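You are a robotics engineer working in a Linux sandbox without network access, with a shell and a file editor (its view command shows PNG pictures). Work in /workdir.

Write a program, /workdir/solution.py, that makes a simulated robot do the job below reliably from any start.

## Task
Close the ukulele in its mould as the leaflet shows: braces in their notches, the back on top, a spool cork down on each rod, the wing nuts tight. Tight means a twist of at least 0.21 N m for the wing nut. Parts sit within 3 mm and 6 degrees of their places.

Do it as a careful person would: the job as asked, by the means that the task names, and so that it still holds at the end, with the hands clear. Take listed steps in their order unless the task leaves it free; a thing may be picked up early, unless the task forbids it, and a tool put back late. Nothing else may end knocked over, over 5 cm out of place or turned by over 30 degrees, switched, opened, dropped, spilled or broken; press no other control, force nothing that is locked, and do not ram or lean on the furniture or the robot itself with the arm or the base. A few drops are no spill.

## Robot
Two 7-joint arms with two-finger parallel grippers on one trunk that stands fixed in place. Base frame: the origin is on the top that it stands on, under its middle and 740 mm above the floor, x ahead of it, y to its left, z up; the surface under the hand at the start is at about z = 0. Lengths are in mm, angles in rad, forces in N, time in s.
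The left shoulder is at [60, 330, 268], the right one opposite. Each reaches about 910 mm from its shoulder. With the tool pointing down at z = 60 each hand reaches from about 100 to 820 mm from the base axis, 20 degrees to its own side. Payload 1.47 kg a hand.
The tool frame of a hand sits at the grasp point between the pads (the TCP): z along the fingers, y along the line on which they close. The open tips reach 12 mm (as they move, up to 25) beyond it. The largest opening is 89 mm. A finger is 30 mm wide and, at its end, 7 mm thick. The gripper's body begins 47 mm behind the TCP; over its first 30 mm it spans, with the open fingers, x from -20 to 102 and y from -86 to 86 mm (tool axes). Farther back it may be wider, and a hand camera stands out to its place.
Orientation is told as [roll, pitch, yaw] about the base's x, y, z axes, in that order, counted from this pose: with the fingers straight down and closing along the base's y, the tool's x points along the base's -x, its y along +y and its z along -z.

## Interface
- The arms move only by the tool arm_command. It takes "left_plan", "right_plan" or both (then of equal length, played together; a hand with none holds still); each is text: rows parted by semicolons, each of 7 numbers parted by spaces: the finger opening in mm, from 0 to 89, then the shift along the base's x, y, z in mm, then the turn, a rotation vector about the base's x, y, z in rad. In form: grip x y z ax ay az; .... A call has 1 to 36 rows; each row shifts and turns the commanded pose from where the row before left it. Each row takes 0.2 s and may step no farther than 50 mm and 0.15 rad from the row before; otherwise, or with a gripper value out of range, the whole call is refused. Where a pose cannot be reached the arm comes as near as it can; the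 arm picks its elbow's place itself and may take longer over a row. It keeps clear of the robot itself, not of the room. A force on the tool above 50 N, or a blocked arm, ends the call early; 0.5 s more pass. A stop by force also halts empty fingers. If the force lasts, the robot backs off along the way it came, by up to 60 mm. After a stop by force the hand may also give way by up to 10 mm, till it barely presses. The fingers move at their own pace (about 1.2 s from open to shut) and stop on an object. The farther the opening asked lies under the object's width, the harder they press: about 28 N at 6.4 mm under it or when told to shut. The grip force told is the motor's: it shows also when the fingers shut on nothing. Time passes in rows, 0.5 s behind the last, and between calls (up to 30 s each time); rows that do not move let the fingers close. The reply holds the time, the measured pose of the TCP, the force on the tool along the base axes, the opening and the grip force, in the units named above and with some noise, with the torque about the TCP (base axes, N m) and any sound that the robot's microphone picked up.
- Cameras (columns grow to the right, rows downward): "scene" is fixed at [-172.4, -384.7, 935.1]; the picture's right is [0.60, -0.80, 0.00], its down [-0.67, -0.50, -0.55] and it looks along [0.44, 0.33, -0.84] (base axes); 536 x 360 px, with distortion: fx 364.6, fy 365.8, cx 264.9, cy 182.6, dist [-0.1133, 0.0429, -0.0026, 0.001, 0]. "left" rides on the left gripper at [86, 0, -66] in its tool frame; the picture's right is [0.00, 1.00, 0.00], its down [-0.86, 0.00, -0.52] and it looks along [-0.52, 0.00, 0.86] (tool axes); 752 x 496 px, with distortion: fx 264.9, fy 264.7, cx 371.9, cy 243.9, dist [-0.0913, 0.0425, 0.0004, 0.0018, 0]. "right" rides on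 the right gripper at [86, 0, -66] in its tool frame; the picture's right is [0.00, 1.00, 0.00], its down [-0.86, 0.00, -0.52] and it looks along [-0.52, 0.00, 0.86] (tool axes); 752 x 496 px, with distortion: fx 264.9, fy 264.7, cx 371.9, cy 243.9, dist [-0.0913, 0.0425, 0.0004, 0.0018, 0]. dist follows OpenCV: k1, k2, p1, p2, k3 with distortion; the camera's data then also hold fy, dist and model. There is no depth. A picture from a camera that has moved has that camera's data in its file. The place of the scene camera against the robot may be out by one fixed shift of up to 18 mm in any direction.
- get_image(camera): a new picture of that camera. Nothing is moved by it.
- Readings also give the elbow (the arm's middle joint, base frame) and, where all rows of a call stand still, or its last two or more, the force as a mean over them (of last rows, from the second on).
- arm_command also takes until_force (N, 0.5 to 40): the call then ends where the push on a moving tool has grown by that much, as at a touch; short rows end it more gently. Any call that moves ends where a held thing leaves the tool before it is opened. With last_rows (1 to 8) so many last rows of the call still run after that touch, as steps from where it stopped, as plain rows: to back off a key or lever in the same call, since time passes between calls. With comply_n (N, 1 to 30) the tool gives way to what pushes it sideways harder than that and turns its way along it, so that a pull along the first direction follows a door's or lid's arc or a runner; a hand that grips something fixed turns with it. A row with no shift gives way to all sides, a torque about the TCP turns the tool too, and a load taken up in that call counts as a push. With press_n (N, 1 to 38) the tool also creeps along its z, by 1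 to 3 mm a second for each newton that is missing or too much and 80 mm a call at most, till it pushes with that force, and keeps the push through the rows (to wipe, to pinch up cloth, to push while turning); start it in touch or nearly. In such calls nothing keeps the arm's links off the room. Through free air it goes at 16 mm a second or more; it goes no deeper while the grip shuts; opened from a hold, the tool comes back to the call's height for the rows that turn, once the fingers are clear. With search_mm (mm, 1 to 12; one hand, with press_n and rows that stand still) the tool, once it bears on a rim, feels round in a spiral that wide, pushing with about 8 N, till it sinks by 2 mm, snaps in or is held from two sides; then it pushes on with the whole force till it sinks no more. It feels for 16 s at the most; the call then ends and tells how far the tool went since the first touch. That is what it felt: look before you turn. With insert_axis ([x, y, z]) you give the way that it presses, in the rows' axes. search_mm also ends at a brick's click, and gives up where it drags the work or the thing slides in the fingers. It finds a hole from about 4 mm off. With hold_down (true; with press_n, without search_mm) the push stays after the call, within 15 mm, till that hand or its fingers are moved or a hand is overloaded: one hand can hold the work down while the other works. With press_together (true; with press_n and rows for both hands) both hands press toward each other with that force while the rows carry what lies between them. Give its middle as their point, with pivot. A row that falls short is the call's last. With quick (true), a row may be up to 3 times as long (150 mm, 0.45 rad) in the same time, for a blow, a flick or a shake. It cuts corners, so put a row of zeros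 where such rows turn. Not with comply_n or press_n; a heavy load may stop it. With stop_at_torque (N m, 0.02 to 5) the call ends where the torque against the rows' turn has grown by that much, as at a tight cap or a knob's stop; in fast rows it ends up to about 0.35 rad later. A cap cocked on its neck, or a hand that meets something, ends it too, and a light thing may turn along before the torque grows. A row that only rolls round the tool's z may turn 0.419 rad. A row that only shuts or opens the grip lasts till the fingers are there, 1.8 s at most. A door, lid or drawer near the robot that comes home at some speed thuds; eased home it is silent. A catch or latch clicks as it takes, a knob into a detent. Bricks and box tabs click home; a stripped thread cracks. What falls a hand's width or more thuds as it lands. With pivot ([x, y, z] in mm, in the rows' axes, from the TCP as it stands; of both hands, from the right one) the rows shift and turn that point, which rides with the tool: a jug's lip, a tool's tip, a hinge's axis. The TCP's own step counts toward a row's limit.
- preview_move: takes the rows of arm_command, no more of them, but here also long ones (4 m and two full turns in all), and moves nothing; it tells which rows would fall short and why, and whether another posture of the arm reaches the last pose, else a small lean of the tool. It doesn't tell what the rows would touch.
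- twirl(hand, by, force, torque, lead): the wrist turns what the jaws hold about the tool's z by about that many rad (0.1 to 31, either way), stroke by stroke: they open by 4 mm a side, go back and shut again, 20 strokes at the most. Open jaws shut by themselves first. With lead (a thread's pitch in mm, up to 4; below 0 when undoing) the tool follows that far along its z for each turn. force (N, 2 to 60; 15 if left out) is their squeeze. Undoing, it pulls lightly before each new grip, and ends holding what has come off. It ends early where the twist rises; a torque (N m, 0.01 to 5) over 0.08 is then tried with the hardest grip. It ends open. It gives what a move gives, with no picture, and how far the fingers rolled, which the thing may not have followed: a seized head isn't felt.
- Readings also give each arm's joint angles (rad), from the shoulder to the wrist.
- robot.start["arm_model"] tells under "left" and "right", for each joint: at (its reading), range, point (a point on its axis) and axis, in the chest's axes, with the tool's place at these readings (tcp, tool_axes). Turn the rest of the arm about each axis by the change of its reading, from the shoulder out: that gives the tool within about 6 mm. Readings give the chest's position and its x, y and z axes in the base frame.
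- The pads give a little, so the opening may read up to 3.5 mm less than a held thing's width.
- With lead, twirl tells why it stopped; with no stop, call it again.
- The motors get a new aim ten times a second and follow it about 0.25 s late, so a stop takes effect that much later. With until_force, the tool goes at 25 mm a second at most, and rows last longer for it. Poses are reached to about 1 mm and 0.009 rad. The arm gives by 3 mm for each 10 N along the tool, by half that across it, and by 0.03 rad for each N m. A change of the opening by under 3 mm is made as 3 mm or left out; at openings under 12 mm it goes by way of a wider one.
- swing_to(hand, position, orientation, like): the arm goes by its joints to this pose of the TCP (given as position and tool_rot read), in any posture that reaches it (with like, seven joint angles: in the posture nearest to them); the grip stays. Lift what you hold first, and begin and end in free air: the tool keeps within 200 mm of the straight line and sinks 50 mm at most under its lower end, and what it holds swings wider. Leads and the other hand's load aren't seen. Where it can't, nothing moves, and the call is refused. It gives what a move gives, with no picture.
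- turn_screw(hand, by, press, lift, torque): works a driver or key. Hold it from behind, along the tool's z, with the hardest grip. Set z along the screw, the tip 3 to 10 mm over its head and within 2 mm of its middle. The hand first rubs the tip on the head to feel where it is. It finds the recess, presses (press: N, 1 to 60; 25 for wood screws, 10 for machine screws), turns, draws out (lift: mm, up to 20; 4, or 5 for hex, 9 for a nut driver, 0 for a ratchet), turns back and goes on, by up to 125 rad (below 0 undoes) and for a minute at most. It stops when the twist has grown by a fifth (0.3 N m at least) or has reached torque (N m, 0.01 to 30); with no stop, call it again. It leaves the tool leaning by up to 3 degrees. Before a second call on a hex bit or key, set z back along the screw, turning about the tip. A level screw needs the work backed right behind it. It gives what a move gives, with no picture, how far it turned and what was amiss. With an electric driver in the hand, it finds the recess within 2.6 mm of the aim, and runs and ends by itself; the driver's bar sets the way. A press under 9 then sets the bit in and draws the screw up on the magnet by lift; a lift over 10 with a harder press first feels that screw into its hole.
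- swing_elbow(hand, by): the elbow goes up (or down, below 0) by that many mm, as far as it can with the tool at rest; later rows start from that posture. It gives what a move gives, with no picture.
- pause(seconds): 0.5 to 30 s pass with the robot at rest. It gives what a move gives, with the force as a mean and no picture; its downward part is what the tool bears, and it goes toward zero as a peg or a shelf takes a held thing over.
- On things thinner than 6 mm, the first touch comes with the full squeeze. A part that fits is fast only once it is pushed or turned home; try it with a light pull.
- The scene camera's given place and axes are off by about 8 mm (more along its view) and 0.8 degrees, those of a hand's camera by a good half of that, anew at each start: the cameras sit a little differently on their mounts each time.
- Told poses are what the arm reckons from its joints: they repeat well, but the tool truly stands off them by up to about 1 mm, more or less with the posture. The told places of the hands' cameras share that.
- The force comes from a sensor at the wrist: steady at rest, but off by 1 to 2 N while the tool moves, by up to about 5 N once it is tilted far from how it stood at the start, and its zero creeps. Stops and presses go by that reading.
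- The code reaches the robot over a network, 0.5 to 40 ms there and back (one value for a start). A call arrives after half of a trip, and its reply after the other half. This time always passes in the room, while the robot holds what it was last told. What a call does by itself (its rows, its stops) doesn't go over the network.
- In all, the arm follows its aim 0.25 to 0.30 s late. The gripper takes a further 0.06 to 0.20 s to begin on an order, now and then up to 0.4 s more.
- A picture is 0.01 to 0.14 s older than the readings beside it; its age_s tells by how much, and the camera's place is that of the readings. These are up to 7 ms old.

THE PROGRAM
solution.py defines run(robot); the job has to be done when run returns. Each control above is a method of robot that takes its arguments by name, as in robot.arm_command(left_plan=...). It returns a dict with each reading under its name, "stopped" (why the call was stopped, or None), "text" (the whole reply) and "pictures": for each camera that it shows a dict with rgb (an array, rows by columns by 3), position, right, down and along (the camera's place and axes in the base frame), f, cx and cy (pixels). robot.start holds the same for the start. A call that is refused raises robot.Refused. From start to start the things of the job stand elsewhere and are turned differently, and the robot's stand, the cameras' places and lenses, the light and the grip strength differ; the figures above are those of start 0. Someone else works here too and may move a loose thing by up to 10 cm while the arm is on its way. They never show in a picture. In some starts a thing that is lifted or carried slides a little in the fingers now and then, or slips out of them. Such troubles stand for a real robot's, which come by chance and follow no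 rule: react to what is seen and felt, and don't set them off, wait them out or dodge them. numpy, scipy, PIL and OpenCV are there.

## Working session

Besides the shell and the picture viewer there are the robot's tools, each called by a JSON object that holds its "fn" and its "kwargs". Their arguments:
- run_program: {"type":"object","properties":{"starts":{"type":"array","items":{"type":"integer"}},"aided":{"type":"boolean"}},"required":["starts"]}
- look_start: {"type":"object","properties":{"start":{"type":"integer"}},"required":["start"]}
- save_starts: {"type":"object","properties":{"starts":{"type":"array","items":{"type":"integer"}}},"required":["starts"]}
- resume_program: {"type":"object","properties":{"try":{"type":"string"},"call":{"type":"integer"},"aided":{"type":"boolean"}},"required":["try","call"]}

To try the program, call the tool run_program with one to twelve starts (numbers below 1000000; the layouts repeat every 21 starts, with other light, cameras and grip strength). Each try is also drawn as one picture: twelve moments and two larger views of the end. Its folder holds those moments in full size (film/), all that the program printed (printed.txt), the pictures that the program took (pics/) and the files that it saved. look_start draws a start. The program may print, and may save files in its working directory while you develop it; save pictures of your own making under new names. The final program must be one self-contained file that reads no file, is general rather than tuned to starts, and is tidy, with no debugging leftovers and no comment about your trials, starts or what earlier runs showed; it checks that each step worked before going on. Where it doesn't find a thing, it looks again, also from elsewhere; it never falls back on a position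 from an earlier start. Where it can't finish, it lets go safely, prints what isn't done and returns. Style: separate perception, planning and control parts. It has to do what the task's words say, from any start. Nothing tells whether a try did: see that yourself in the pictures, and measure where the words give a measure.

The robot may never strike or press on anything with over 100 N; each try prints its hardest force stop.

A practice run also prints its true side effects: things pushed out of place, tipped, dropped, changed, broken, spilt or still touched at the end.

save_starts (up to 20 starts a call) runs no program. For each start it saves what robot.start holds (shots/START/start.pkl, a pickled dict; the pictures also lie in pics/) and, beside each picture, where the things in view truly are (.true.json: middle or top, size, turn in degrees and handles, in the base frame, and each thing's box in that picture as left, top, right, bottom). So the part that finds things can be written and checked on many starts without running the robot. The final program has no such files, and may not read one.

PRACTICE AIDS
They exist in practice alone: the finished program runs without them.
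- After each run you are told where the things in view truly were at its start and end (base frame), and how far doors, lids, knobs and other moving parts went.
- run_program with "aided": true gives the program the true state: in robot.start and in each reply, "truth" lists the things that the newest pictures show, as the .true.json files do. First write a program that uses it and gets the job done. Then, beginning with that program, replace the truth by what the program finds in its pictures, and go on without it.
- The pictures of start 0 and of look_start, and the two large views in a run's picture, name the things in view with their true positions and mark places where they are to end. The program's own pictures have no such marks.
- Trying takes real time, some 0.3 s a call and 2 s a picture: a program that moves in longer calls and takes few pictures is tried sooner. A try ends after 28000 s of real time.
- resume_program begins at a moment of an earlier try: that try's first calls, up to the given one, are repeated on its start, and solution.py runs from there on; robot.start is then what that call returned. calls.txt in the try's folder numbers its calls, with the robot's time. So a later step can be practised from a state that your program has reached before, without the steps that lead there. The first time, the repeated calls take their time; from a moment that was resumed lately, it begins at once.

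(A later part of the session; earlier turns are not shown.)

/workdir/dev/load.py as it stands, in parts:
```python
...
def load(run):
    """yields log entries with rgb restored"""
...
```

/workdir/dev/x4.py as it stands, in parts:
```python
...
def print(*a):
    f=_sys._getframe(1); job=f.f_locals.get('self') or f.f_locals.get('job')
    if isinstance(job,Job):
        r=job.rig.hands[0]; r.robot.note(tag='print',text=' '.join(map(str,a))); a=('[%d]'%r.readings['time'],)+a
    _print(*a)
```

```bash
cd /workdir && cat dev/mk.sh dev/rec.py dev/am2.py dev/x4.py dev/mkres.py dev/lg.py dev/dry.py dev/load.py dev/sv.py dev/ed.py; ls runs dev
```

```text
#!/bin/sh
# usage: mk.sh [extra.py]
cat src/*.py $1 dev/am2.py dev/rec.py > solution.py; python3 -m py_compile solution.py
# ---- development recorder (not part of the final program) ----
import pickle as _pk, time as _tm, traceback as _tb
class _Rec:
    def __init__(s, robot):
        s._r = robot; s.Refused = robot.Refused; s.start = dict(robot.start); s.log = []
        if 'arm_model' not in s.start: s.start.update(_pk.loads(_AM))
        s.log.append(('start', {}, s._slim(s.start), _tm.time()))
    def _slim(s, r):
        r = dict(r)
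        if r.get('pictures'): r['pictures'] = {k: {**{a: b for a, b in v.items() if a != 'rgb'}, 'sum': int(v['rgb'].sum())} for k, v in r['pictures'].items()}
        return r
    def __getattr__(s, name):
        def call(**kw):
            try: r = getattr(s._r, name)(**kw)
            except s.Refused as e:
                s.log.append((name, kw, {'refused': str(e)}, _tm.time())); raise
            s.log.append((name, kw, s._slim(r), _tm.time())); return r
        return call
    def note(s, **kw): s.log.append(('note', kw, {}, _tm.time()))
_run = run
def run(robot):
    rec = _Rec(robot)
    try: _run(rec)
    except Exception: print(_tb.format_exc())
    finally: _pk.dump(rec.log, open('log.pkl', 'wb')); print('real s', round(_tm.time() - rec.log[0][3]), 'cpu', round(_tm.process_time()))
_AM=b'\x80\x04\x95\xbc\x06\x00\x00\x00\x00\x00\x00}\x94\x8c\tarm_model\x94}\x94(\x8c\x04left\x94}\x94(\x8c\x02at\x94]\x94(G?\xe4\xfd\r\x06x\xc0\x05G\xbf\xd22"\x91\xfb?\xa7G\xbf\x97\xf3\x8cT6\xb8\xfaG@\x01\x0f<\xb3\xe5u:G\xbf{(\x0f\x12\xc2zcG?\xf4\xb4.\xdb\xb5\x9d\xdcG\xc0\x04\x0c\x88\xa4~\xcf\xeae\x8c\x05range\x94]\x94(]\x94(G\xc0\x08oD\x91)\x88\x90G@\x08oD\x91)\x88\x90e]\x94(G\xc0\x002V\xff\xc1\x15\xdfG@\x00y\xd5\xe4\xa3\x83\'e]\x94(G\xc0\x08oD\x91)\x88\x90G@\x08oD\x91)\x88\x90e]\x94(G\xbf\xaa\xce\xee\x0f<\xb3\xe5G@\tE\xbc\x01\xa3n/e]\x94(G\xc0\x08oD\x91)\x88\x90G@\x08oD\x91)\x88\x90e]\x94(G\xbf\xfa\x87i\xec,\xe4eG@\x08\xda\x80If{_e]\x94(G\xc0\x08oD\x91)\x88\x90G@\x08oD\x91)\x88\x90ee\x8c\x05point\x94]\x94(]\x94(G@N\x00\x00\x00\x00\x00\x00G@t\xa0\x00\x00\x00\x00\x00G\x00\x00\x00\x00\x00\x00\x00\x00e]\x94(G@N\x00\x00\x00\x00\x00\x00G@t\xa0\x00\x00\x00\x00\x00G\x00\x00\x00\x00\x00\x00\x00\x00e]\x94(G\xc0\x14ffffffG@w\xc1\x99\x99\x99\x99\x9aG@q\x94\xcc\xcc\xcc\xcc\xcde]\x94(G@A\xc0\x00\x00\x00\x00\x00G@u\xe6fffffG@r\x80\x00\x00\x00\x00\x00e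]\x94(G@s\xe1\x99\x99\x99\x99\x9aG@a\xd6fffffG@qK33333e]\x94(G@s\xe1\x99\x99\x99\x99\x9aG@a\xd6fffffG@qK33333e]\x94(G@w\xb333333G@Xl\xcc\xcc\xcc\xcc\xcdG@fvfffffee\x8c\x04axis\x94]\x94(]\x94(G\x00\x00\x00\x00\x00\x00\x00\x00G\x00\x00\x00\x00\x00\x00\x00\x00G\xbf\xf0\x00\x00\x00\x00\x00\x00e]\x94(G?\xe3\x84M\x01:\x92\xa3G?\xe9\\(\xf5\xc2\x8f\\G\x00\x00\x00\x00\x00\x00\x00\x00e]\x94(G?\xcctS\x8e\xf3MjG\xbf\xc5\xe6\x9a\xd4,<\x9fG\xbf\xee\xb6\xae}Vl\xf4e]\x94(G?\xe2\xf0\xd8D\xd0\x13\xa9G?\xe9\xca\xc0\x83\x12n\x98G\xbf{\x08\x9a\x02u%Fe]\x94(G\xbf\xe8\xc5m\\\xfa\xac\xdaG?\xe2C,\xa5zxlG?\xd1\x87\x93\xdd\x97\xf6+e]\x94(G?\xe2\xfd!\xff.H\xe9G?\xe9\xc1\xbd\xa5\x11\x9c\xe0G\xbf*6\xe2\xeb\x1cC-e]\x94(G?C\xa9*0U2aG\xbf*6\xe2\xeb\x1cC-G?\xf0\x00\x00\x00\x00\x00\x00ee\x8c\x06slides\x94]\x94(\x89\x89\x89\x89\x89\x89\x89e\x8c\x03tcp\x94]\x94(G@w\xb1\x99\x99\x99\x99\x9aG@Xl\xcc\xcc\xcc\xcc\xcdG@=\xe6fffffe\x8c\ttool_axes\x94]\x94(]\x94(G\xbf\xf0\x00\x00\x00\x00\x00\x00G\xbf*6\xe2\xeb\x1cC-G?C\xa9*0U2ae]\x94(G\xbf*6\xe2\xeb\x1cC-G?\xf0\x00\x00\x00\x00\x00\x00G?*6\xe2\xeb\x1cC-e]\x94(G\xbfC\xa9*0U2aG?*6\xe2\xeb\x1cC-G\xbf\xf0\x00\x00\x00\x00\x00\x00eeu\x8c\x05right\x94}\x94(h\x05]\x94(G?\xf6@9\xab\xf38qG\xbf\xe2\xa6\rEb\xe0\xa0G\xbf\xea\x05S&\x17\xc1\xbeG@\x01\x12\xd24\xeb\x9a\x17G\xbf\xda\x9b{\xf1\xe8\xe6\x08G?\xf7\x18\xd2^\xdd\x05)G\xc0\x03X\x05\xe5\xf3\x0e\x80eh\x07]\x94(]\x94(G\xc0\x08oD\x91)\x88\x90G@\x08oD\x91)\x88\x90e]\x94(G\xc0\x002V\xff\xc1\x15\xdfG@\x00y\xd5\xe4\xa3\x83\'e]\x94(G\xc0\x08oD\x91)\x88\x90G@\x08oD\x91)\x88\x90e]\x94(G\xbf\xaa\xce\xee\x0f<\xb3\xe5G@\tE\xbc\x01\xa3n/e]\x94(G\xc0\x08oD\x91)\x88\x90G@\x08oD\x91)\x88\x90e]\x94(G\xbf\xfa\x87i\xec,\xe4eG@\x08\xda\x80If{_e]\x94(G\xc0\x08oD\x91)\x88\x90G@\x08oD\x91)\x88\x90eeh\x10]\x94(]\x94(G@N\x00\x00\x00\x00\x00\x00G\xc0t\xa0\x00\x00\x00\x00\x00G\x00\x00\x00\x00\x00\x00\x00\x00e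]\x94(G@N\x00\x00\x00\x00\x00\x00G\xc0t\xa0\x00\x00\x00\x00\x00G\x00\x00\x00\x00\x00\x00\x00\x00e]\x94(G@?\x19\x99\x99\x99\x99\x9aG\xc0~\x89\x99\x99\x99\x99\x9aG@n\x96fffffe]\x94(G@R\x80\x00\x00\x00\x00\x00G\xc0}\x1c\xcc\xcc\xcc\xcc\xcdG@p\x88\x00\x00\x00\x00\x00e]\x94(G@vC33333G\xc0p(\x00\x00\x00\x00\x00G@r;33333e]\x94(G@vC33333G\xc0p(\x00\x00\x00\x00\x00G@r;33333e]\x94(G@y\xd4\xcc\xcc\xcc\xcc\xcdG\xc0j\x06fffffG@hVfffffeeh\x19]\x94(]\x94(G\x00\x00\x00\x00\x00\x00\x00\x00G\x00\x00\x00\x00\x00\x00\x00\x00G?\xf0\x00\x00\x00\x00\x00\x00e]\x94(G\xbf\xef{J#9\xc0\xecG?\xc6\xec\xbf\xb1[W?G\x00\x00\x00\x00\x00\x00\x00\x00e]\x94(G\xbf\xb97K\xc6\xa7\xef\x9eG\xbf\xe1S&\x17\xc1\xbd\xa5G?\xea\xb8Q\xeb\x85\x1e\xb8e]\x94(G\xbf\xe2(\xf5\xc2\x8f\\)G?\xe7\x08\x9a\x02u%FG?\xd9\x96R\xbd<6\x11e]\x94(G?\xe7\xcd5\xa8Xy>G?\xe5\x01:\x92\xa3\x05SG\xbf\xc0\'RT`\xaaee]\x94(G\xbf\xe5-w1\x8f\xc5\x05G?\xe7\xfd\x8a\xda\xb9\xf5ZG\xbfM}\xbfH\x7f\xcb\x92e]\x94(G?S\xa9*0U2aG\xbf*6\xe2\xeb\x1cC-G\xbf\xf0\x00\x00\x00\x00\x00\x00eeh"]\x94(\x89\x89\x89\x89\x89\x89\x89eh$]\x94(G@y\xd6fffffG\xc0j\t\x99\x99\x99\x99\x9aG@Fs33333eh&]\x94(]\x94(G\xbf\xf0\x00\x00\x00\x00\x00\x00G?:6\xe2\xeb\x1cC-G\xbfS\xa9*0U2ae]\x94(G?:6\xe2\xeb\x1cC-G?\xf0\x00\x00\x00\x00\x00\x00G\xbf*6\xe2\xeb\x1cC-e]\x94(G?S\xa9*0U2aG\xbf*6\xe2\xeb\x1cC-G\xbf\xf0\x00\x00\x00\x00\x00\x00eeuus.'
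# ---- development hooks ----
import sys as _sys, zlib as _zl
_KINDS={k.name:k for k in BRACES+[BACK,SPOOL,NUT,BRACE_REST]}
def _pt(p): return p and (p.kind.name,p.pose.copy(),p.rest,float(p.belief))
def _snap(job):
    rig=job.rig; r=rig.hands[0].robot
    return dict(call=sum(l[0] not in('note','start') for l in r.log)+r.__dict__.get('base',0),mould=rig.mould,maps=_zl.compress(_pk.dumps((rig.bench.carved,rig.bench.mat_views>0))),parts=[_pt(p) for p in rig.parts],
      seats=[[s.part and rig.parts.index(s.part) for s in step] for step in job.steps],start=r.__dict__.get('first',r.log[0][2]),surveys=rig.surveys,
      hands={h.name:(h.camera.mount,h.camera.correction,h.camera.mat_colour,h.camera.frame,h.grip) for h in rig.hands},readings={k:v for k,v in rig.hands[0].readings.items() if k not in('pictures','truth')})
def _restore(robot,s):
    robot.start=dict(s['start']); robot.first=s['start']; robot.base=s['call']; job=Job(robot); rig=job.rig
    rig.hands[0].readings.update(s['readings']); rig.mould=s['mould']; rig.surveys=s['surveys']
    c,m=_pk.loads(_zl.decompress(s['maps'])); rig.bench.carved,rig.bench.mat_views=c,m.astype(np.uint8)
    rig.parts=[Part(_KINDS[k],T,r,b) for k,T,r,b in s['parts']]
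    for step,ii in zip(job.steps,s['seats']):
        for seat,i in zip(step,ii): seat.part=None if i is None else rig.parts[i]
    for h in rig.hands: c=h.camera; c.mount,c.correction,c.mat_colour,c.frame,h.grip=s['hands'][h.name]
    rig.update_space(); return job
_look=Rig.look
def _look2(self,hand):
    f=_sys._getframe(1); L=f.f_locals
    hand.robot.note(tag=f.f_code.co_name,held=_pt(hand.held),part=_pt(L.get('part')) if isinstance(L.get('part'),Part) else None,goal=L.get('goal'),pose=hand.pose)
    return _look(self,hand)
Rig.look=_look2
_adv=Job.advance
def _adv2(self,seats):
    self.rig.hands[0].robot.note(tag='snap',snap=_snap(self)); return _adv(self,seats)
Job.advance=_adv2
_pick=pick
def pick(rig,hand,move):
    d=move.delivery; what='%s%d %s %s c%.1f %s'%(move.part.kind.name,move.part.rest,place(move.part.pose)[:2].round().astype(int),hand.name[0],move.cost,'seat' if d.seat else 'pass' if d.passed else move.grasp.use)
    hand.robot.note(tag='move',what=what,grasp=move.grasp.tool,reach=move.reach.pose,to=d.reach.pose); _pick(rig,hand,move)
_print=print
def print(*a):
    f=_sys._getframe(1); job=f.f_locals.get('self') or f.f_locals.get('job')
    if isinstance(job,Job):
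        r=job.rig.hands[0]; r.robot.note(tag='print',text=' '.join(map(str,a))); a=('[%d]'%r.readings['time'],)+a
    _print(*a)
"""mkres.py RUN K [extra.py]: build a dev solution that resumes from snapshot K of a run"""
import sys,pickle,os
L=pickle.load(open(f'runs/{sys.argv[1]}/log.pkl','rb')); s=[l[1]['snap'] for l in L if l[0]=='note' and l[1].get('tag')=='snap'][int(sys.argv[2])]
open('dev/_res.py','w').write('_SNAP=%r\ndef run(robot):\n    job=_restore(robot,_pk.loads(_SNAP))\n    try: job.work(); job.retire()\n    except Trouble as t: print("Giving up",t)\n'%pickle.dumps(s))
os.system('sh dev/mk.sh "dev/x4.py dev/_res.py %s"'%' '.join(sys.argv[3:])); print('resume try runs/%s call %d'%(sys.argv[1],s['call']))
"""lg.py RUN [t0 t1]: calls between two times; without times the moves"""
import sys,pickle,numpy as np,glob
np.set_printoptions(precision=1,suppress=True,linewidth=200)
L=pickle.load(open(glob.glob(f'/workdir/runs/{sys.argv[1]}*')[-1]+'/log.pkl','rb')); t=0; n=0; k=0
rng=[float(v) for v in sys.argv[2:4]]
for name,kw,r,_ in L:
    t=r.get('time',t); n+=name not in('note','start')
    on=rng and rng[0]<=t<=rng[1]
    if name=='note':
        if kw['tag']=='snap': k+=1
        if kw['tag']=='move' and (on or not rng): print('%.0f snap%d %s'%(t,k-1,kw['what']))
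        if kw['tag']=='print' and (on or not rng): print('%.0f   !! %s'%(t,kw['text']))
        if on and kw['tag'] not in('snap','move','print'): print('   look',kw['tag'],n+1)
    elif on and name!='get_image' and name!='start':
        if 'refused' in r: print(n,name,'REFUSED',r['refused'][:60]); continue
        h=kw.get('hand') or ('left' if 'left_plan' in kw else 'right'); s=''
        if name=='arm_command':
            R=np.array([x.split() for x in kw[h+'_plan'].split(';')],float); s='%d g%.0f d%s a%.2f '%(len(R),R[0,0],R[:,1:4].sum(0),R[:,6].sum())+' '.join('%s=%s'%(a[:5],b) for a,b in kw.items() if 'plan' not in a)
        print('%.1f %s %s %s -> %s y%.2f o%.1f F%s Tz%.2f %s'%(t,h[0],name[:3],s,np.array(r[h+'_position']),r[h+'_tool_rot'][2],r[h+'_opening'],np.array(r[h+'_contact_force']),r[h+'_ft_torque'][2],(r['stopped'] or '').split(':')[-1][:60]))
"""dry.py N: runs the dev solution's job on a kinematic fake (no contact, stale pictures) to catch slips of the pen"""
import sys,pickle,importlib.util,numpy as np,glob,os,time
from scipy.spatial.transform import Rotation as Rot
spec=importlib.util.spec_from_file_location('sol','/workdir/solution.py'); S=importlib.util.module_from_spec(spec); sys.modules['sol']=S; spec.loader.exec_module(S)
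n=int(sys.argv[1])
class F:
    class Refused(Exception): pass
    def __init__(s):
        s.start=pickle.load(open(f'/workdir/shots/{n%21}/start.pkl','rb')); s.st={k:v for k,v in s.start.items() if k!='pictures'}; s.tw=0; s.calls=0
    def H(s,h): return [x for x in job.rig.hands if x.name==h][0]
    def put(s,h,T):
        s.st[h+'_position']=S.place(T); s.st[h+'_tool_rot']=Rot.from_matrix((T@S.POINTING_DOWN)[:3,:3]).as_euler('xyz')
    def swing_to(s,hand,position,orientation,like):
        s.st.update({hand+'_joint angles':like,hand+'_position':position,hand+'_tool_rot':orientation,'stopped':None}); return dict(s.st)
    def get_image(s,camera):
        H=s.H(camera); C=H.told_pose@H.camera.mount; return dict(pictures={camera:dict(s.start['pictures'][camera],position=C[:3,3],right=C[:3,0],down=C[:3,1],along=C[:3,2])})
    def arm_command(s,left_plan=None,right_plan=None,until_force=None,stop_at_torque=None,**kw):
        h='left' if left_plan else 'right'; H=s.H(h); rows=np.array([r.split() for r in (left_plan or right_plan).split(';')],float); T=H.told_pose; q=H.joints; s.st['stopped']=None
        assert len(rows)<=36 and (S.norm(rows[:,1:4])<=50).all() and all(S.norm(r[4:])<=(.419 if abs(S.unit(r[4:])@T[:3,2])>.99 else .15) for r in rows),rows
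        for r in rows:
            T=S.pose(S.place(T)+r[1:4],Rot.from_rotvec(r[4:]).as_matrix()@T[:3,:3]); Q=H.arm.postures(T,margin=0.02)
            if len(Q): q=Q[S.norm(Q-q).argmin()]
        f=sys._getframe(1); names={}
        while f: names[f.f_code.co_name]=f.f_locals; f=f.f_back
        if until_force and ('insert' in names or 'start_nut' in names or 'lay' in names): T=S.shift(z=4)@T; s.st['stopped']='force'
        if stop_at_torque and names.get('run_down',{}).get('stroke',9)>2: s.st['stopped']='torque'
        s.tw=s.tw+.03 if 'tighten' in names else 0
        s.st[h+'_ft_torque']=[0,0,s.tw]; s.st[h+'_mean force']=[0,0,-6 if rows[0,3]==2.5 else 0]
        g=rows[-1,0]
        if g>0: s.st[h+'_opening']=g
        elif 'close_on' in names: s.st[h+'_opening']=names['close_on']['grasp'].width
        elif not H.held: s.st[h+'_opening']=13.7
        s.put(h,T); s.st[h+'_joint angles']=q; return dict(s.st)
rob=S._Rec(F()); job=S.Job(rob); rig=job.rig
st=pickle.load(open(sorted(glob.glob(f'/workdir/runs/*_start{n}/state.pkl'))[-1],'rb'))
rig.mould,rig.bench.carved,rig.bench.mat_views=st['mould'],st['carved'],st['mat_views']
rig.parts=[S.Part(S._KINDS[k],T,r) for k,T,r,b in st['parts']]
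for p in rig.parts: rig.bench.take_out(p,[])
rig.update_space()
_fit=S.fit; S.fit=lambda *a,**k:_fit(*a,**k)*0; _ag=S.agreement; S.agreement=lambda *a,**k:_ag(*a,**k)*0+.9
t=time.time(); job.work(); job.retire(); print('calls',len([l for l in rob.log if l[0]!='note']),'pics',sum(l[0]=='get_image' for l in rob.log),round(time.time()-t),'s')
s=[l[1]['snap'] for l in rob.log if l[1].get('tag')=='snap'][3]; S._restore(S._Rec(F()),s); print(len(pickle.dumps(s)))
import pickle,cv2,numpy as np,sys,glob,os,importlib.util,json
np.set_printoptions(precision=2,suppress=True,linewidth=170)
def module(files=None):
    src=''.join(open(f).read() for f in (files or sorted(glob.glob('/workdir/src/*.py'))))
    open(f'/tmp/_all{os.getpid()}.py','w').write(src); os.replace(f'/tmp/_all{os.getpid()}.py','/workdir/dev/_all.py')
    spec=importlib.util.spec_from_file_location('sol','/workdir/dev/_all.py'); S=importlib.util.module_from_spec(spec); sys.modules['sol']=S; spec.loader.exec_module(S); return S
def load(run):
    """yields log entries with rgb restored"""
    d='/workdir/runs/'+run; L=pickle.load(open(d+'/log.pkl','rb'))
    files={}
    for f in glob.glob(d+'/pics/*.png'):
        im=cv2.imread(f)[...,::-1]; files[int(im.sum())]=f
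    for name,kw,r,t in L:
        for c,p in (r.get('pictures') or {}).items():
            f=files.get(p['sum'])
            if f: p['rgb']=cv2.imread(f)[...,::-1].copy(); p['file']=f
    return L
def shots(run):
    L=load(run); last={}; tag=None; out=[]
    for name,kw,r,t in L:
        if name=='note': tag=kw.get('tag'); continue
        last.update({k:v for k,v in r.items() if k not in('pictures','truth')})
        if name=='get_image': out.append(dict(cam=kw['camera'],data=r['pictures'][kw['camera']],tag=tag,last=dict(last),truth=r.get('truth')))
    return L[0][2],out
def truths(n):
    th={}
    for c in ('scene','left','right'):
        for x in json.load(open(f'/workdir/shots/{n}/pics/000_{c}.true.json'))['things']: th[(x['name'],tuple(x['centre']))]=x
    return list(th.values())
def pictures(S,run,cams=None):
    st,sh=shots(run); cams=cams or {h:S.Camera(S.inverse(S.tool_pose(st[h+'_position'],*st[h+'_tool_rot'][::-1]))@S.told_pose(st['pictures'][h])) for h in('left','right')}
    arms={h:S.Arm(st['arm_model'][h],S.pose((0,0,268)),h=='left') for h in cams}; out=[]
    for s in sh:
        if s['cam']=='scene': continue
        b=[S.CAMERA_POST]
        for h in arms:
            m,T=arms[h].balls(np.array(s['last'][h+'_joint angles'])); B=np.c_[m,S.ARM_BALLS[:,4]]
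            if h==s['cam']: b.append(B[arms[h].ball_links<5])
            else: t=S.tool_balls(s['last'][h+'_opening']); b+=[B,np.c_[S.carry(T,t[:,:3]),t[:,3]]]
        p=S.Picture(s['data'],cams[s['cam']],s['last'][s['cam']+'_opening'],np.vstack(b)); p.s=s; out.append(p)
    return cams,out
def overlay(S,p,items,sc=2):
    im=p.s['data']['rgb'][...,::-1].copy(); im[p.clear==0]//=2; im=cv2.resize(im,None,fx=sc,fy=sc,interpolation=cv2.INTER_CUBIC)
    for shape,T in items:
        pts,px,out,ti=S.edge_points(shape,p,S.inverse(p.pose)@T)
        if not len(pts): continue
        off,st=S.edge_offsets(p,px,out,ti,2)
        for a,o,s in zip(px,off,st): cv2.circle(im,tuple(np.rint((a+.5)*sc-.5).astype(int).tolist()),1 if sc>3 else 0,(0,255,0) if abs(o)<1.1 and s>.054 else (255,0,255),-1)
    return im
"""survey replay: replay(run) -> rig with state, pictures"""
import sys,time; sys.path.insert(0,'dev')
from load import *
S=module()
KINDS={k.name:k for k in S.BRACES+[S.BACK,S.SPOOL,S.NUT,S.BRACE_REST]}
def runof(n): return sorted(g for g in glob.glob(f'/workdir/runs/*_start{n}') if os.path.exists(g+'/state.pkl'))[-1].split('/')[-1]
def alltruth(run):
    T={}
    for name,kw,r,t in pickle.load(open(f'/workdir/runs/{run}/log.pkl','rb')):
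        for x in r.get('truth') or []:
            if not any(k[0]==x['name'] and np.linalg.norm(np.subtract(k[1],x['centre']))<3 for k in T): T[(x['name'],tuple(x['centre']))]=x
    return list(T.values())
def prep(run):
    st=pickle.load(open(f'/workdir/runs/{run}/state.pkl','rb'))
    cams={h:S.Camera(*v[:3],v[3] if abs(v[3][0,3])<50 else S.shift(*S.place(st['mould'])-S.place(v[3]))) for h,v in st['hands'].items()}; cams,P=pictures(S,run,cams)
    return st,P
def crops(P,xyz,k=4,r=70,sc=4,items=()):
    Q=sorted((p for p in P if p.shows(p.project(np.array([xyz],float)))[0]),key=lambda p:np.linalg.norm(S.place(p.pose)-xyz))[:k]; out=[]
    for p in Q:
        u,v=(p.project(np.array([xyz],float))[0]*sc).astype(int); im=overlay(S,p,items,sc); im=cv2.copyMakeBorder(im,r*sc,r*sc,r*sc,r*sc,cv2.BORDER_CONSTANT); out.append(im[v:v+2*r*sc,u:u+2*r*sc])
    while len(out)<k: out.append(np.zeros((2*r*sc,2*r*sc,3),np.uint8))
    return np.hstack(out)
def sub(p,a,b):
    p='/workdir/'+p; s=open(p).read(); assert s.count(a)==1,(p,s.count(a),a); open(p,'w').write(s.replace(a,b))
def between(p,a,b,new):
    p='/workdir/'+p; s=open(p).read(); i=s.index(a); j=s.index(b,i+1) if b else len(s); open(p,'w').write(s[:i]+new+s[j:])
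dev:
_all.py
_res.py
am.py
am2.py
c1.py
c2.py
c3.py
c4.py
c5.py
cal0.pkl
d1.py
d2.py
dry.py
e1.py
e2.py
e3.py
e4.py
e5.py
e6.py
ed.py
fake.py
fake2.py
g1.py
hm.py
kin.py
lg.py
lib0.py
lib1.py
load.py
m1.py
m2.py
mk.sh
mkres.py
mont.py
o2.py
o3.py
o4.py
ortho.py
p1.py
p2.py
p3.py
rec.py
sfm.py
sph.py
sph2.py
sv.py
t1.py
tr.py
x1.py
x2.py
x3.py
x4.py
y1.py

runs:
003_start0
004_start0
005_start0
006_start0
007_start0
008_start0
009_start0
009_start14
009_start19
009_start8
010_start22
010_start23
010_start24
010_start25
010_start26
010_start27
010_start28
010_start29
010_start30
010_start31
010_start32
010_start33
011_start34
011_start35
011_start36
011_start37
011_start38
011_start39
011_start40
011_start41
011_start42
012_start22
012_start23
012_start24
012_start25
012_start26
012_start27
012_start28
012_start29
012_start30
012_start31
012_start32
012_start33
013_start29
013_start30
013_start34
013_start35
013_start36
013_start37
013_start38
013_start39
013_start40
013_start41
013_start42
014_start24
014_start25
014_start35
014_start42
015_start24
015_start25
015_start35
015_start42
016_start35
```

View /workdir/runs/015_start42/film.png

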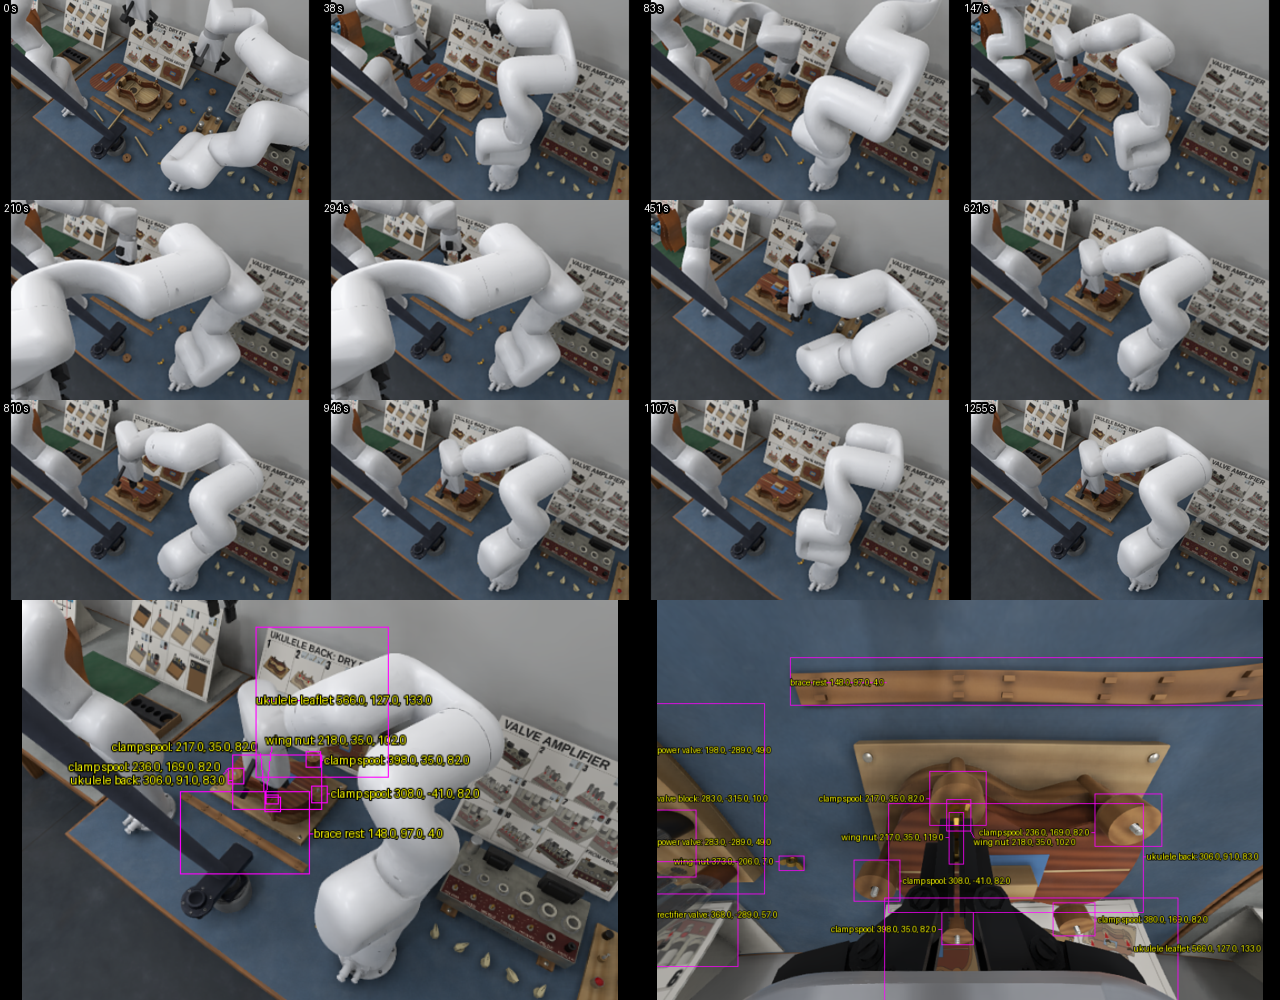

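```bash
cd /workdir && python3 dev/lg.py 015_start42; cat runs/016_start35/printed.txt | head -60; cat dev/y1.py | cut -c1-250
```

```text
105 snap0 short brace0 [ 78 180] r c1.7 seat
158 snap1 long brace0 [104  88] r c1.5 seat
176 snap2 middle brace0 [  65 -101] l c3.3 seat
238 snap3 back0 [324 328] l c1.7 seat
259 snap4 spool0 [ 391 -136] l c0.7 seat
294 snap5 spool0 [ 550 -240] r c1.3 seat
325 snap6 spool0 [ 245 -219] l c1.6 seat
368 snap7 spool0 [327 -84] l c2.4 seat
372   !! the spool lies otherwise than planned
375 snap8 spool0 [329 -86] r c1.8 seat
401 snap9 spool0 [-19 -84] l c4.3 seat
434 snap10 wing nut1 [ 198 -128] r c7.3 stand
465 snap11 wing nut0 [ 496 -250] r c0.7 seat
553   !! the wing nut is not between the fingers
556 snap12 wing nut1 [ 248 -134] l c5.7 stand
580 snap13 wing nut0 [ 506 -210] r c0.5 seat
628   !! the wing nut does not take on its thread
642 snap14 wing nut0 [ 506 -210] r c0.5 seat
680   !! the wing nut does not take on its thread
694 snap15 wing nut0 [ 506 -210] r c0.5 seat
732   !! the wing nut does not take on its thread
745 snap16 wing nut0 [ 506 -210] r c0.5 seat
783   !! the wing nut does not take on its thread
797 snap17 wing nut0 [ 506 -210] r c0.5 seat
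835   !! the wing nut does not take on its thread
848 snap18 wing nut0 [ 506 -210] r c0.5 seat
863   !! the right hand fell short: None
877 snap19 wing nut0 [ 506 -210] r c0.5 seat
915   !! the wing nut does not take on its thread
929 snap20 wing nut0 [ 506 -210] r c0.5 seat
967   !! the wing nut does not take on its thread
980 snap21 wing nut0 [ 506 -210] r c0.5 seat
1018   !! the wing nut does not take on its thread
1032 snap22 wing nut0 [ 506 -210] r c0.5 seat
1070   !! the wing nut does not take on its thread
1084 snap23 wing nut0 [ 506 -210] r c0.5 seat
1099   !! the right hand fell short: None
1113 snap24 wing nut0 [ 506 -210] r c0.5 seat
1151   !! the wing nut does not take on its thread
1164 snap25 wing nut0 [ 506 -210] r c0.5 seat
1203   !! the wing nut does not take on its thread
1216 snap26 wing nut0 [ 506 -210] r c0.5 seat
1255   !! the wing nut does not take on its thread
1255   !! Giving up: the wing nut does not take on its thread
1255   !! Not in place: wing nut, wing nut, wing nut, wing nut, wing nut
[174] [-1.101 -0.251  0.14   2.564 -1.789 -0.585 -1.216]
[180] 0 ['ok0.05', 'ok0.03']
[185] 1 ['ok0.04', 'ok0.08']
[191] 2 ['ok0.03', 'ok0.05']
[198] 3 ['ok0.03', 'ok0.03']
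[202] 4 ['ok0.02', 'ok0.05']
[207] 5 ['ok0.09', 'ok0.00']
[211] 6 ['ok0.07', 'ok0.04']
[213] 0.1 [-1.02 -0.26  0.13  2.56 -1.61 -0.41 -1.12] ok0.03 [-1.014 -0.251  0.059  2.567 -1.805 -0.564 -1.208]
[216] 0.25 [-0.91 -0.28  0.12  2.55 -1.35 -0.16 -0.98] ok0.05 [-1.054 -0.253  0.098  2.564 -1.799 -0.572 -1.203]
[216] 0.45 [-0.75 -0.3   0.1   2.54 -1.    0.19 -0.79] NO [-1.054 -0.253  0.098  2.564 -1.799 -0.572 -1.203]
[216] 0.7 [-0.56 -0.33  0.07  2.53 -0.56  0.62 -0.56] NO [-1.054 -0.253  0.098  2.564 -1.799 -0.572 -1.203]
[216] 1 [-0.33 -0.36  0.04  2.52 -0.04  1.13 -0.28] NO [-1.054 -0.253  0.098  2.564 -1.799 -0.572 -1.203]
real s 51 cpu 1
def run(robot):
    s=_pk.loads(_SNAP); r0=dict(robot.start); job=_restore(robot,s); rig=job.rig; h=rig.hands[1]
    h.grip=0; h.play(np.zeros((1,6))); q0=h.joints; print(q0)
    def tr(q):
        try: h.swing(q); e=abs(h.joints-q).max(); t=h.readings['time']
        except Trouble: return 'NO'
        try: h.swing(q0); return 'ok%.2f'%e
        except Trouble: return 'ok%.2f but no way back'%e
    for j in range(7): print(j,[tr(q0+d*np.eye(7)[j]) for d in (-.3,.3)])
    g=np.array([-0.33,-0.36,0.04,2.52,-0.04,1.13,-0.28])
    for f in (.1,.25,.45,.7,1): print(f,(q0+f*(g-q0)).round(2),tr(q0+f*(g-q0)),h.joints)
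```

```bash
cd /workdir && python3 - <<'E'
import pickle,glob,collections,numpy as np
np.set_printoptions(precision=2,suppress=True,linewidth=170)
c=collections.Counter()
for f in sorted(glob.glob('runs/*/log.pkl')):
    L=pickle.load(open(f,'rb')); last={}
    for name,kw,r,t in L:
        if 'refused' in r:
            c[(f[5:16],name,r['refused'][:400])]+=1
            if name=='swing_to' and '35' not in f[5:16]:
                h=kw['hand']; print(f[5:16],h,np.array(last[h+'_joint angles']),np.array(kw['like']),np.array(last[h+'_position']),np.array(kw['position']))
        else: last.update(r)
for k,v in c.items(): print(v,k)
E
python3 dev/lg.py 015_start42 480 556
```

```text
010_start26 left [-0.02 -0.3   0.02  1.87  0.01  1.58 -0.01] [-0.54 -0.3   0.01  1.86  0.    1.58 -0.  ] [440.2 330.  398. ] [389.19 520.   398.2 ]
010_start26 left [-0.28 -0.34 -0.02  1.91 -0.07  1.59  0.02] [-0.54 -0.3   0.01  1.86  0.    1.58 -0.  ] [405.5 455.3 391.8] [389.19 520.   398.2 ]
010_start26 left [-0.28 -0.34 -0.02  1.91 -0.07  1.59  0.02] [-0.52 -0.29 -0.    1.89  0.01  1.6  -0.04] [405.5 455.3 391.8] [383.88 513.81 381.25]
010_start33 left [-0.03 -0.3   0.03  1.86  0.01  1.58 -0.01] [-0.54 -0.3   0.02  1.86  0.    1.58 -0.  ] [440.3 329.8 398.2] [389.26 519.92 398.  ]
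010_start33 left [-0.31 -0.35  0.06  1.79  0.05  1.6  -0.03] [-0.54 -0.3   0.02  1.86  0.    1.58 -0.  ] [430.4 412.  444.5] [389.26 519.92 398.  ]
010_start33 left [-0.43 -0.36  0.    1.88  0.03  1.64 -0.01] [-0.54 -0.3   0.02  1.86  0.    1.58 -0.  ] [387.1 468.9 406.3] [389.26 519.92 398.  ]
012_start26 left [-0.02 -0.3   0.02  1.86  0.    1.58  0.  ] [-0.54 -0.3   0.01  1.86  0.    1.58 -0.  ] [439.9 330.2 397.8] [389.19 520.   398.2 ]
012_start26 left [-0.27 -0.33 -0.02  1.9  -0.09  1.59  0.03] [-0.54 -0.3   0.01  1.86  0.    1.58 -0.  ] [406.6 453.6 393.6] [389.19 520.   398.2 ]
012_start26 left [-0.27 -0.33 -0.02  1.9  -0.09  1.59  0.03] [-0.52 -0.29 -0.    1.89  0.01  1.6  -0.04] [406.6 453.6 393.6] [383.97 513.79 381.41]
012_start33 left [-0.03 -0.3   0.03  1.86  0.01  1.58 -0.  ] [-0.54 -0.3   0.02  1.86  0.    1.58 -0.  ] [439.9 330.  397.8] [389.26 519.92 398.  ]
012_start33 left [-0.31 -0.34  0.06  1.78  0.04  1.61 -0.02] [-0.54 -0.3   0.02  1.86  0.    1.58 -0.  ] [430.8 412.1 444.6] [389.26 519.92 398.  ]
012_start33 left [-0.43 -0.35  0.01  1.88  0.03  1.65 -0.01] [-0.54 -0.3   0.02  1.86  0.    1.58 -0.  ] [387.9 468.2 406.1] [389.26 519.92 398.  ]
015_start24 left [ 1.66 -0.97  0.52  1.83 -0.18  1.69  0.1 ] [ 2.09 -0.69  0.01  2.14  0.    1.69 -0.  ] [-104.5  165.   575.9] [-70.33 104.76 398.  ]
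015_start24 left [ 1.8  -0.85  0.28  1.92  0.06  1.68  0.01] [ 2.09 -0.69  0.01  2.14  0.    1.69 -0.  ] [-102.6  131.   521.8] [-70.33 104.76 398.  ]
015_start24 left [ 1.91 -0.83  0.16  2.   -0.11  1.66 -0.04] [ 2.09 -0.69  0.01  2.14  0.    1.69 -0.  ] [-49.  101.6 501.4] [-70.33 104.76 398.  ]
3 ('010_start26', 'swing_to', 'it found no way there; nothing moved')
3 ('010_start33', 'swing_to', 'it found no way there; nothing moved')
3 ('012_start26', 'swing_to', 'it found no way there; nothing moved')
3 ('012_start33', 'swing_to', 'it found no way there; nothing moved')
3 ('015_start24', 'swing_to', 'it found no way there; nothing moved')
1 ('015_start25', 'arm_command', 'row 1 steps farther than a row can; nothing moved')
90 ('015_start35', 'swing_to', 'it found no way there; nothing moved')
3 ('016_start35', 'swing_to', 'it found no way there; nothing moved')
480.0 r swi  -> [215.5  35.1 223.1] y0.00 o2.8 F[-0.1 -0.2 -0.2] Tz-0.02 
481.1 r arm 2 g0 d[  1.5  -0.3 -45.8] a0.00  -> [217.6  34.2 176.9] y-0.00 o2.8 F[-0.1 -0.2 -0.5] Tz-0.02 
   look come_over_seat 315
482.3 r arm 2 g0 d[ -0.6   0.6 -38.6] a0.00  -> [216.1  35.1 137.6] y0.01 o2.8 F[-0.1  0.  -0.4] Tz-0.01 
   look come_over_seat 317
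484.3 r arm 8 g0 d[ 0.9 -0.3 -9.3] a-0.01 until=3 -> [218.5  35.1 132.1] y-0.00 o2.8 F[0.3 0.1 0.1] Tz-0.04  the force on the tool changed by as much as was asked; the 
486.7 r arm 9 g0 d[ 0.   0.  -1.3] a-3.14  -> [217.1  35.  131.5] y3.13 o3.2 F[ 0.1 -0.3  2.7] Tz0.02 
487.6 r arm 2 g0 d[0. 0. 0.] a0.00  -> [217.1  34.9 131.5] y3.13 o2.8 F[ 0.3 -0.3  2.5] Tz0.02 
489.0 r arm 4 g0 d[0.  0.  2.5] a0.00  -> [217.1  34.9 131.5] y3.13 o2.8 F[ 1.3  2.7 -4.6] Tz-0.03 
489.8 r arm 1 g0 d[ 0.   0.  -2.5] a0.00  -> [217.1  35.  131.5] y3.14 o2.8 F[-0.4 -0.6  2.2] Tz-0.04 
491.1 r arm 1 g42 d[0. 0. 0.] a0.00  -> [217.3  35.2 130.4] y3.14 o42.0 F[-0.1  0.  -0.3] Tz-0.01 
493.3 r arm 8 g42 d[-0.5 -0.4 -5.1] a3.14  -> [216.1  34.1 125.4] y0.00 o42.0 F[-0.1 -0.1  0. ] Tz-0.02 
494.7 r arm 1 g0 d[0. 0. 0.] a0.00  -> [216.1  35.  126. ] y0.00 o13.6 F[ 0.   2.5 -0.3] Tz-0.01 
497.2 r arm 8 g0 d[ 0.   0.  -0.5] a-3.14 stop_=0.12 -> [217.3  35.  125.4] y3.14 o12.7 F[2.5 1.7 1.7] Tz0.02 
498.6 r arm 1 g42 d[0. 0. 0.] a0.00  -> [216.2  34.2 125.2] y3.14 o42.0 F[-0.2  0.1 -0.3] Tz-0.02 
500.8 r arm 8 g42 d[ 0.6  0.6 -0.4] a3.14  -> [218.1  35.1 124.2] y0.00 o42.0 F[-0.3 -0.1 -0.2] Tz-0.02 
502.5 r arm 1 g0 d[0. 0. 0.] a0.00  -> [218.   34.9 124.1] y-0.00 o12.7 F[ 0.1 -0.3  0.1] Tz-0.04 
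504.7 r arm 8 g0 d[ 0.   0.  -0.5] a-3.14 stop_=0.12 -> [217.9  35.1 123.6] y-3.14 o12.7 F[0.  0.2 0. ] Tz0.00 
506.1 r arm 1 g42 d[0. 0. 0.] a0.00  -> [217.9  35.1 123.5] y-3.14 o42.0 F[-0.1 -0.1 -0.2] Tz-0.01 
508.2 r arm 8 g42 d[-1.1 -0.3  0.8] a3.14  -> [216.8  35.1 124. ] y0.01 o42.0 F[-0.1  0.1  0. ] Tz-0.02 
509.6 r arm 1 g0 d[0. 0. 0.] a0.00  -> [216.9  35.1 124. ] y0.00 o12.7 F[-0.2  0.   0.1] Tz-0.03 
512.1 r arm 8 g0 d[ 0.   0.  -0.5] a-3.14 stop_=0.12 -> [218.7  35.1 123.6] y3.13 o12.7 F[ 4.3  0.4 -0.2] Tz0.01 
513.7 r arm 1 g42 d[0. 0. 0.] a0.00  -> [218.8  35.1 123.6] y3.13 o42.0 F[-0.2  0.  -0.1] Tz-0.01 
515.9 r arm 8 g42 d[-2.  -0.3  0.2] a3.14  -> [215.1  35.5 123.3] y0.00 o42.0 F[-0.2  0.  -0.4] Tz-0.01 
517.5 r arm 1 g0 d[0. 0. 0.] a0.00  -> [215.   35.3 123.1] y-0.00 o12.7 F[-0.1 -1.1 -0.3] Tz-0.02 
520.1 r arm 8 g0 d[ 0.   0.  -0.5] a-3.14 stop_=0.12 -> [219.9  35.  122.7] y3.13 o13.2 F[10.2 -0.1 -0.2] Tz0.01 
521.9 r arm 1 g42 d[0. 0. 0.] a0.00  -> [219.9  35.  122.7] y3.13 o42.0 F[ 0.  -0.1 -0.3] Tz-0.01 
524.1 r arm 8 g42 d[-3.1 -0.2  0.6] a3.14  -> [211.9  35.1 123. ] y0.01 o42.0 F[-0.2  0.2 -0.1] Tz-0.01 
525.4 r arm 1 g0 d[0. 0. 0.] a0.00  -> [212.  35. 123.] y0.01 o12.7 F[-0.5 -0.8 -0.1] Tz0.00 
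527.0 r arm 8 g0 d[ 0.   0.  -0.5] a-3.15 stop_=0.12 -> [215.8  40.1 123.1] y-1.24 o12.7 F[-0.9 -1.   0. ] Tz-0.05  the torque grew by the amount asked; the commanded pose is 
527.7 r arm 1 g0 d[ 0.  0. -0.] a-0.12  -> [216.3  40.3 123.1] y-1.36 o12.7 F[1.3 0.2 0. ] Tz0.02 
528.5 r arm 1 g0 d[ 0.  0. -0.] a-0.12  -> [216.8  40.5 123.1] y-1.48 o12.7 F[ 3.3  1.6 -0.1] Tz0.04 
529.3 r arm 1 g0 d[ 0.  0. -0.] a-0.12  -> [217.5  40.5 123.1] y-1.60 o12.7 F[ 5.4  1.5 -0.1] Tz0.05 
530.0 r arm 1 g0 d[ 0.  0. -0.] a-0.12  -> [217.9  40.7 123.2] y-1.72 o12.7 F[ 5.7  1.  -0.2] Tz0.04 
530.8 r arm 1 g0 d[ 0.  0. -0.] a-0.12  -> [218.6  40.4 123.3] y-1.84 o12.7 F[ 7.9  2.2 -0.3] Tz0.05 
531.6 r arm 1 g0 d[ 0.  0. -0.] a-0.12  -> [219.2  40.2 123.1] y-1.96 o12.7 F[ 7.8  0.6 -0.1] Tz0.00 
532.3 r arm 1 g0 d[ 0.  0. -0.] a-0.12  -> [219.7  40.  123.1] y-2.08 o12.7 F[9.8 2.  0.1] Tz0.07 
533.1 r arm 1 g0 d[ 0.  0. -0.] a-0.12  -> [220.4  39.6 123.3] y-2.20 o12.7 F[10.6  0.2 -0.1] Tz0.07 
533.9 r arm 1 g0 d[ 0.  0. -0.] a-0.12  -> [220.9  39.2 123.4] y-2.32 o12.7 F[11.8 -0.9 -0.4] Tz0.07 
534.6 r arm 1 g0 d[ 0.  0. -0.] a-0.12  -> [221.5  38.9 123.2] y-2.44 o13.2 F[12.3 -1.5 -0.2] Tz0.08 
535.6 r arm 1 g0 d[ 0.  0. -0.] a-0.12  -> [221.8  38.5 123.2] y-2.57 o12.7 F[12.8 -2.5 -0.2] Tz0.03 
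536.3 r arm 1 g0 d[ 0.  0. -0.] a-0.12  -> [222.   37.8 123.2] y-2.68 o13.2 F[13.  -3.2  0. ] Tz0.06 
537.1 r arm 1 g0 d[ 0.  0. -0.] a-0.12  -> [222.3  37.3 123.2] y-2.81 o13.2 F[13.4 -5.4 -0.1] Tz0.07 
537.9 r arm 1 g0 d[ 0.  0. -0.] a-0.12  -> [222.7  36.7 123.2] y-2.93 o13.2 F[13.7 -6.5  0.1] Tz0.07 
538.6 r arm 1 g0 d[ 0.  0. -0.] a-0.12  -> [222.8  36.2 123.2] y-3.04 o13.2 F[14.2 -7.5  0.2] Tz0.07 
539.4 r arm 1 g0 d[ 0.  0. -0.] a-0.12  -> [222.5  35.7 123.2] y3.12 o13.2 F[15.4 -9.2  0.7] Tz0.06 
540.2 r arm 1 g0 d[ 0.  0. -0.] a-0.12  -> [222.5  35.1 123.1] y3.00 o13.2 F[ 13.8 -11.1   2.1] Tz0.07 
540.9 r arm 1 g0 d[ 0.  0. -0.] a-0.12  -> [222.2  34.7 123. ] y2.88 o13.2 F[ 12.9 -10.5   1.8] Tz0.05 
541.7 r arm 1 g0 d[ 0.  0. -0.] a-0.12  -> [221.5  34.6 123.2] y2.76 o13.2 F[ 11.6 -13.2   3.3] Tz0.05 
542.5 r arm 1 g0 d[ 0.  0. -0.] a-0.12  -> [221.1  34.2 123.1] y2.63 o12.7 F[ 10.7 -11.8   2.9] Tz0.04 
543.2 r arm 1 g0 d[ 0.  0. -0.] a-0.12  -> [220.4  33.8 122.7] y2.52 o13.2 F[ 10.3 -12.7   3.8] Tz0.04 
544.1 r arm 1 g0 d[ 0.  0. -0.] a-0.12  -> [219.8  34.2 122.6] y2.40 o12.7 F[  8.8 -12.6   1.4] Tz0.02 
544.8 r arm 1 g0 d[ 0.  0. -0.] a-0.12  -> [219.6  34.  122.5] y2.28 o12.7 F[  8.6 -13.7   2.6] Tz0.03 
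545.6 r arm 1 g0 d[ 0.  0. -0.] a-0.12  -> [219.3  33.9 122.4] y2.16 o12.7 F[  8.4 -13.    2.2] Tz0.02 
546.4 r arm 1 g0 d[ 0.  0. -0.] a-0.12  -> [219.2  33.7 122.3] y2.04 o12.7 F[  5.6 -12.6   2.7] Tz0.03 
547.1 r arm 1 g0 d[ 0.  0. -0.] a-0.12  -> [219.   33.6 122.3] y1.92 o12.7 F[  5.6 -12.4   2.8] Tz0.02 
547.9 r arm 1 g0 d[ 0.  0. -0.] a-0.12  -> [218.8  33.5 122.3] y1.80 o12.7 F[  5.6 -12.8   3.1] Tz0.01 
549.7 r arm 1 g42 d[0. 0. 0.] a0.00  -> [218.8  33.5 122.3] y1.80 o42.0 F[-0.2 -0.1  0. ] Tz-0.02 
552.0 r arm 8 g42 d[-2.   1.3  0.2] a3.14  -> [214.   42.3 123.2] y-1.33 o42.0 F[-0.2 -0.2  0. ] Tz-0.02 
553.2 r arm 1 g0 d[0. 0. 0.] a0.00  -> [215.6  42.6 123.7] y-1.33 o32.3 F[ 3.4  2.2 -0.1] Tz0.03 
553   !! the wing nut is not between the fingers
554.4 r arm 1 g42 d[0. 0. 0.] a0.00  -> [213.9  41.4 123. ] y-1.33 o42.0 F[-0.3  0.  -0.1] Tz-0.02 
```

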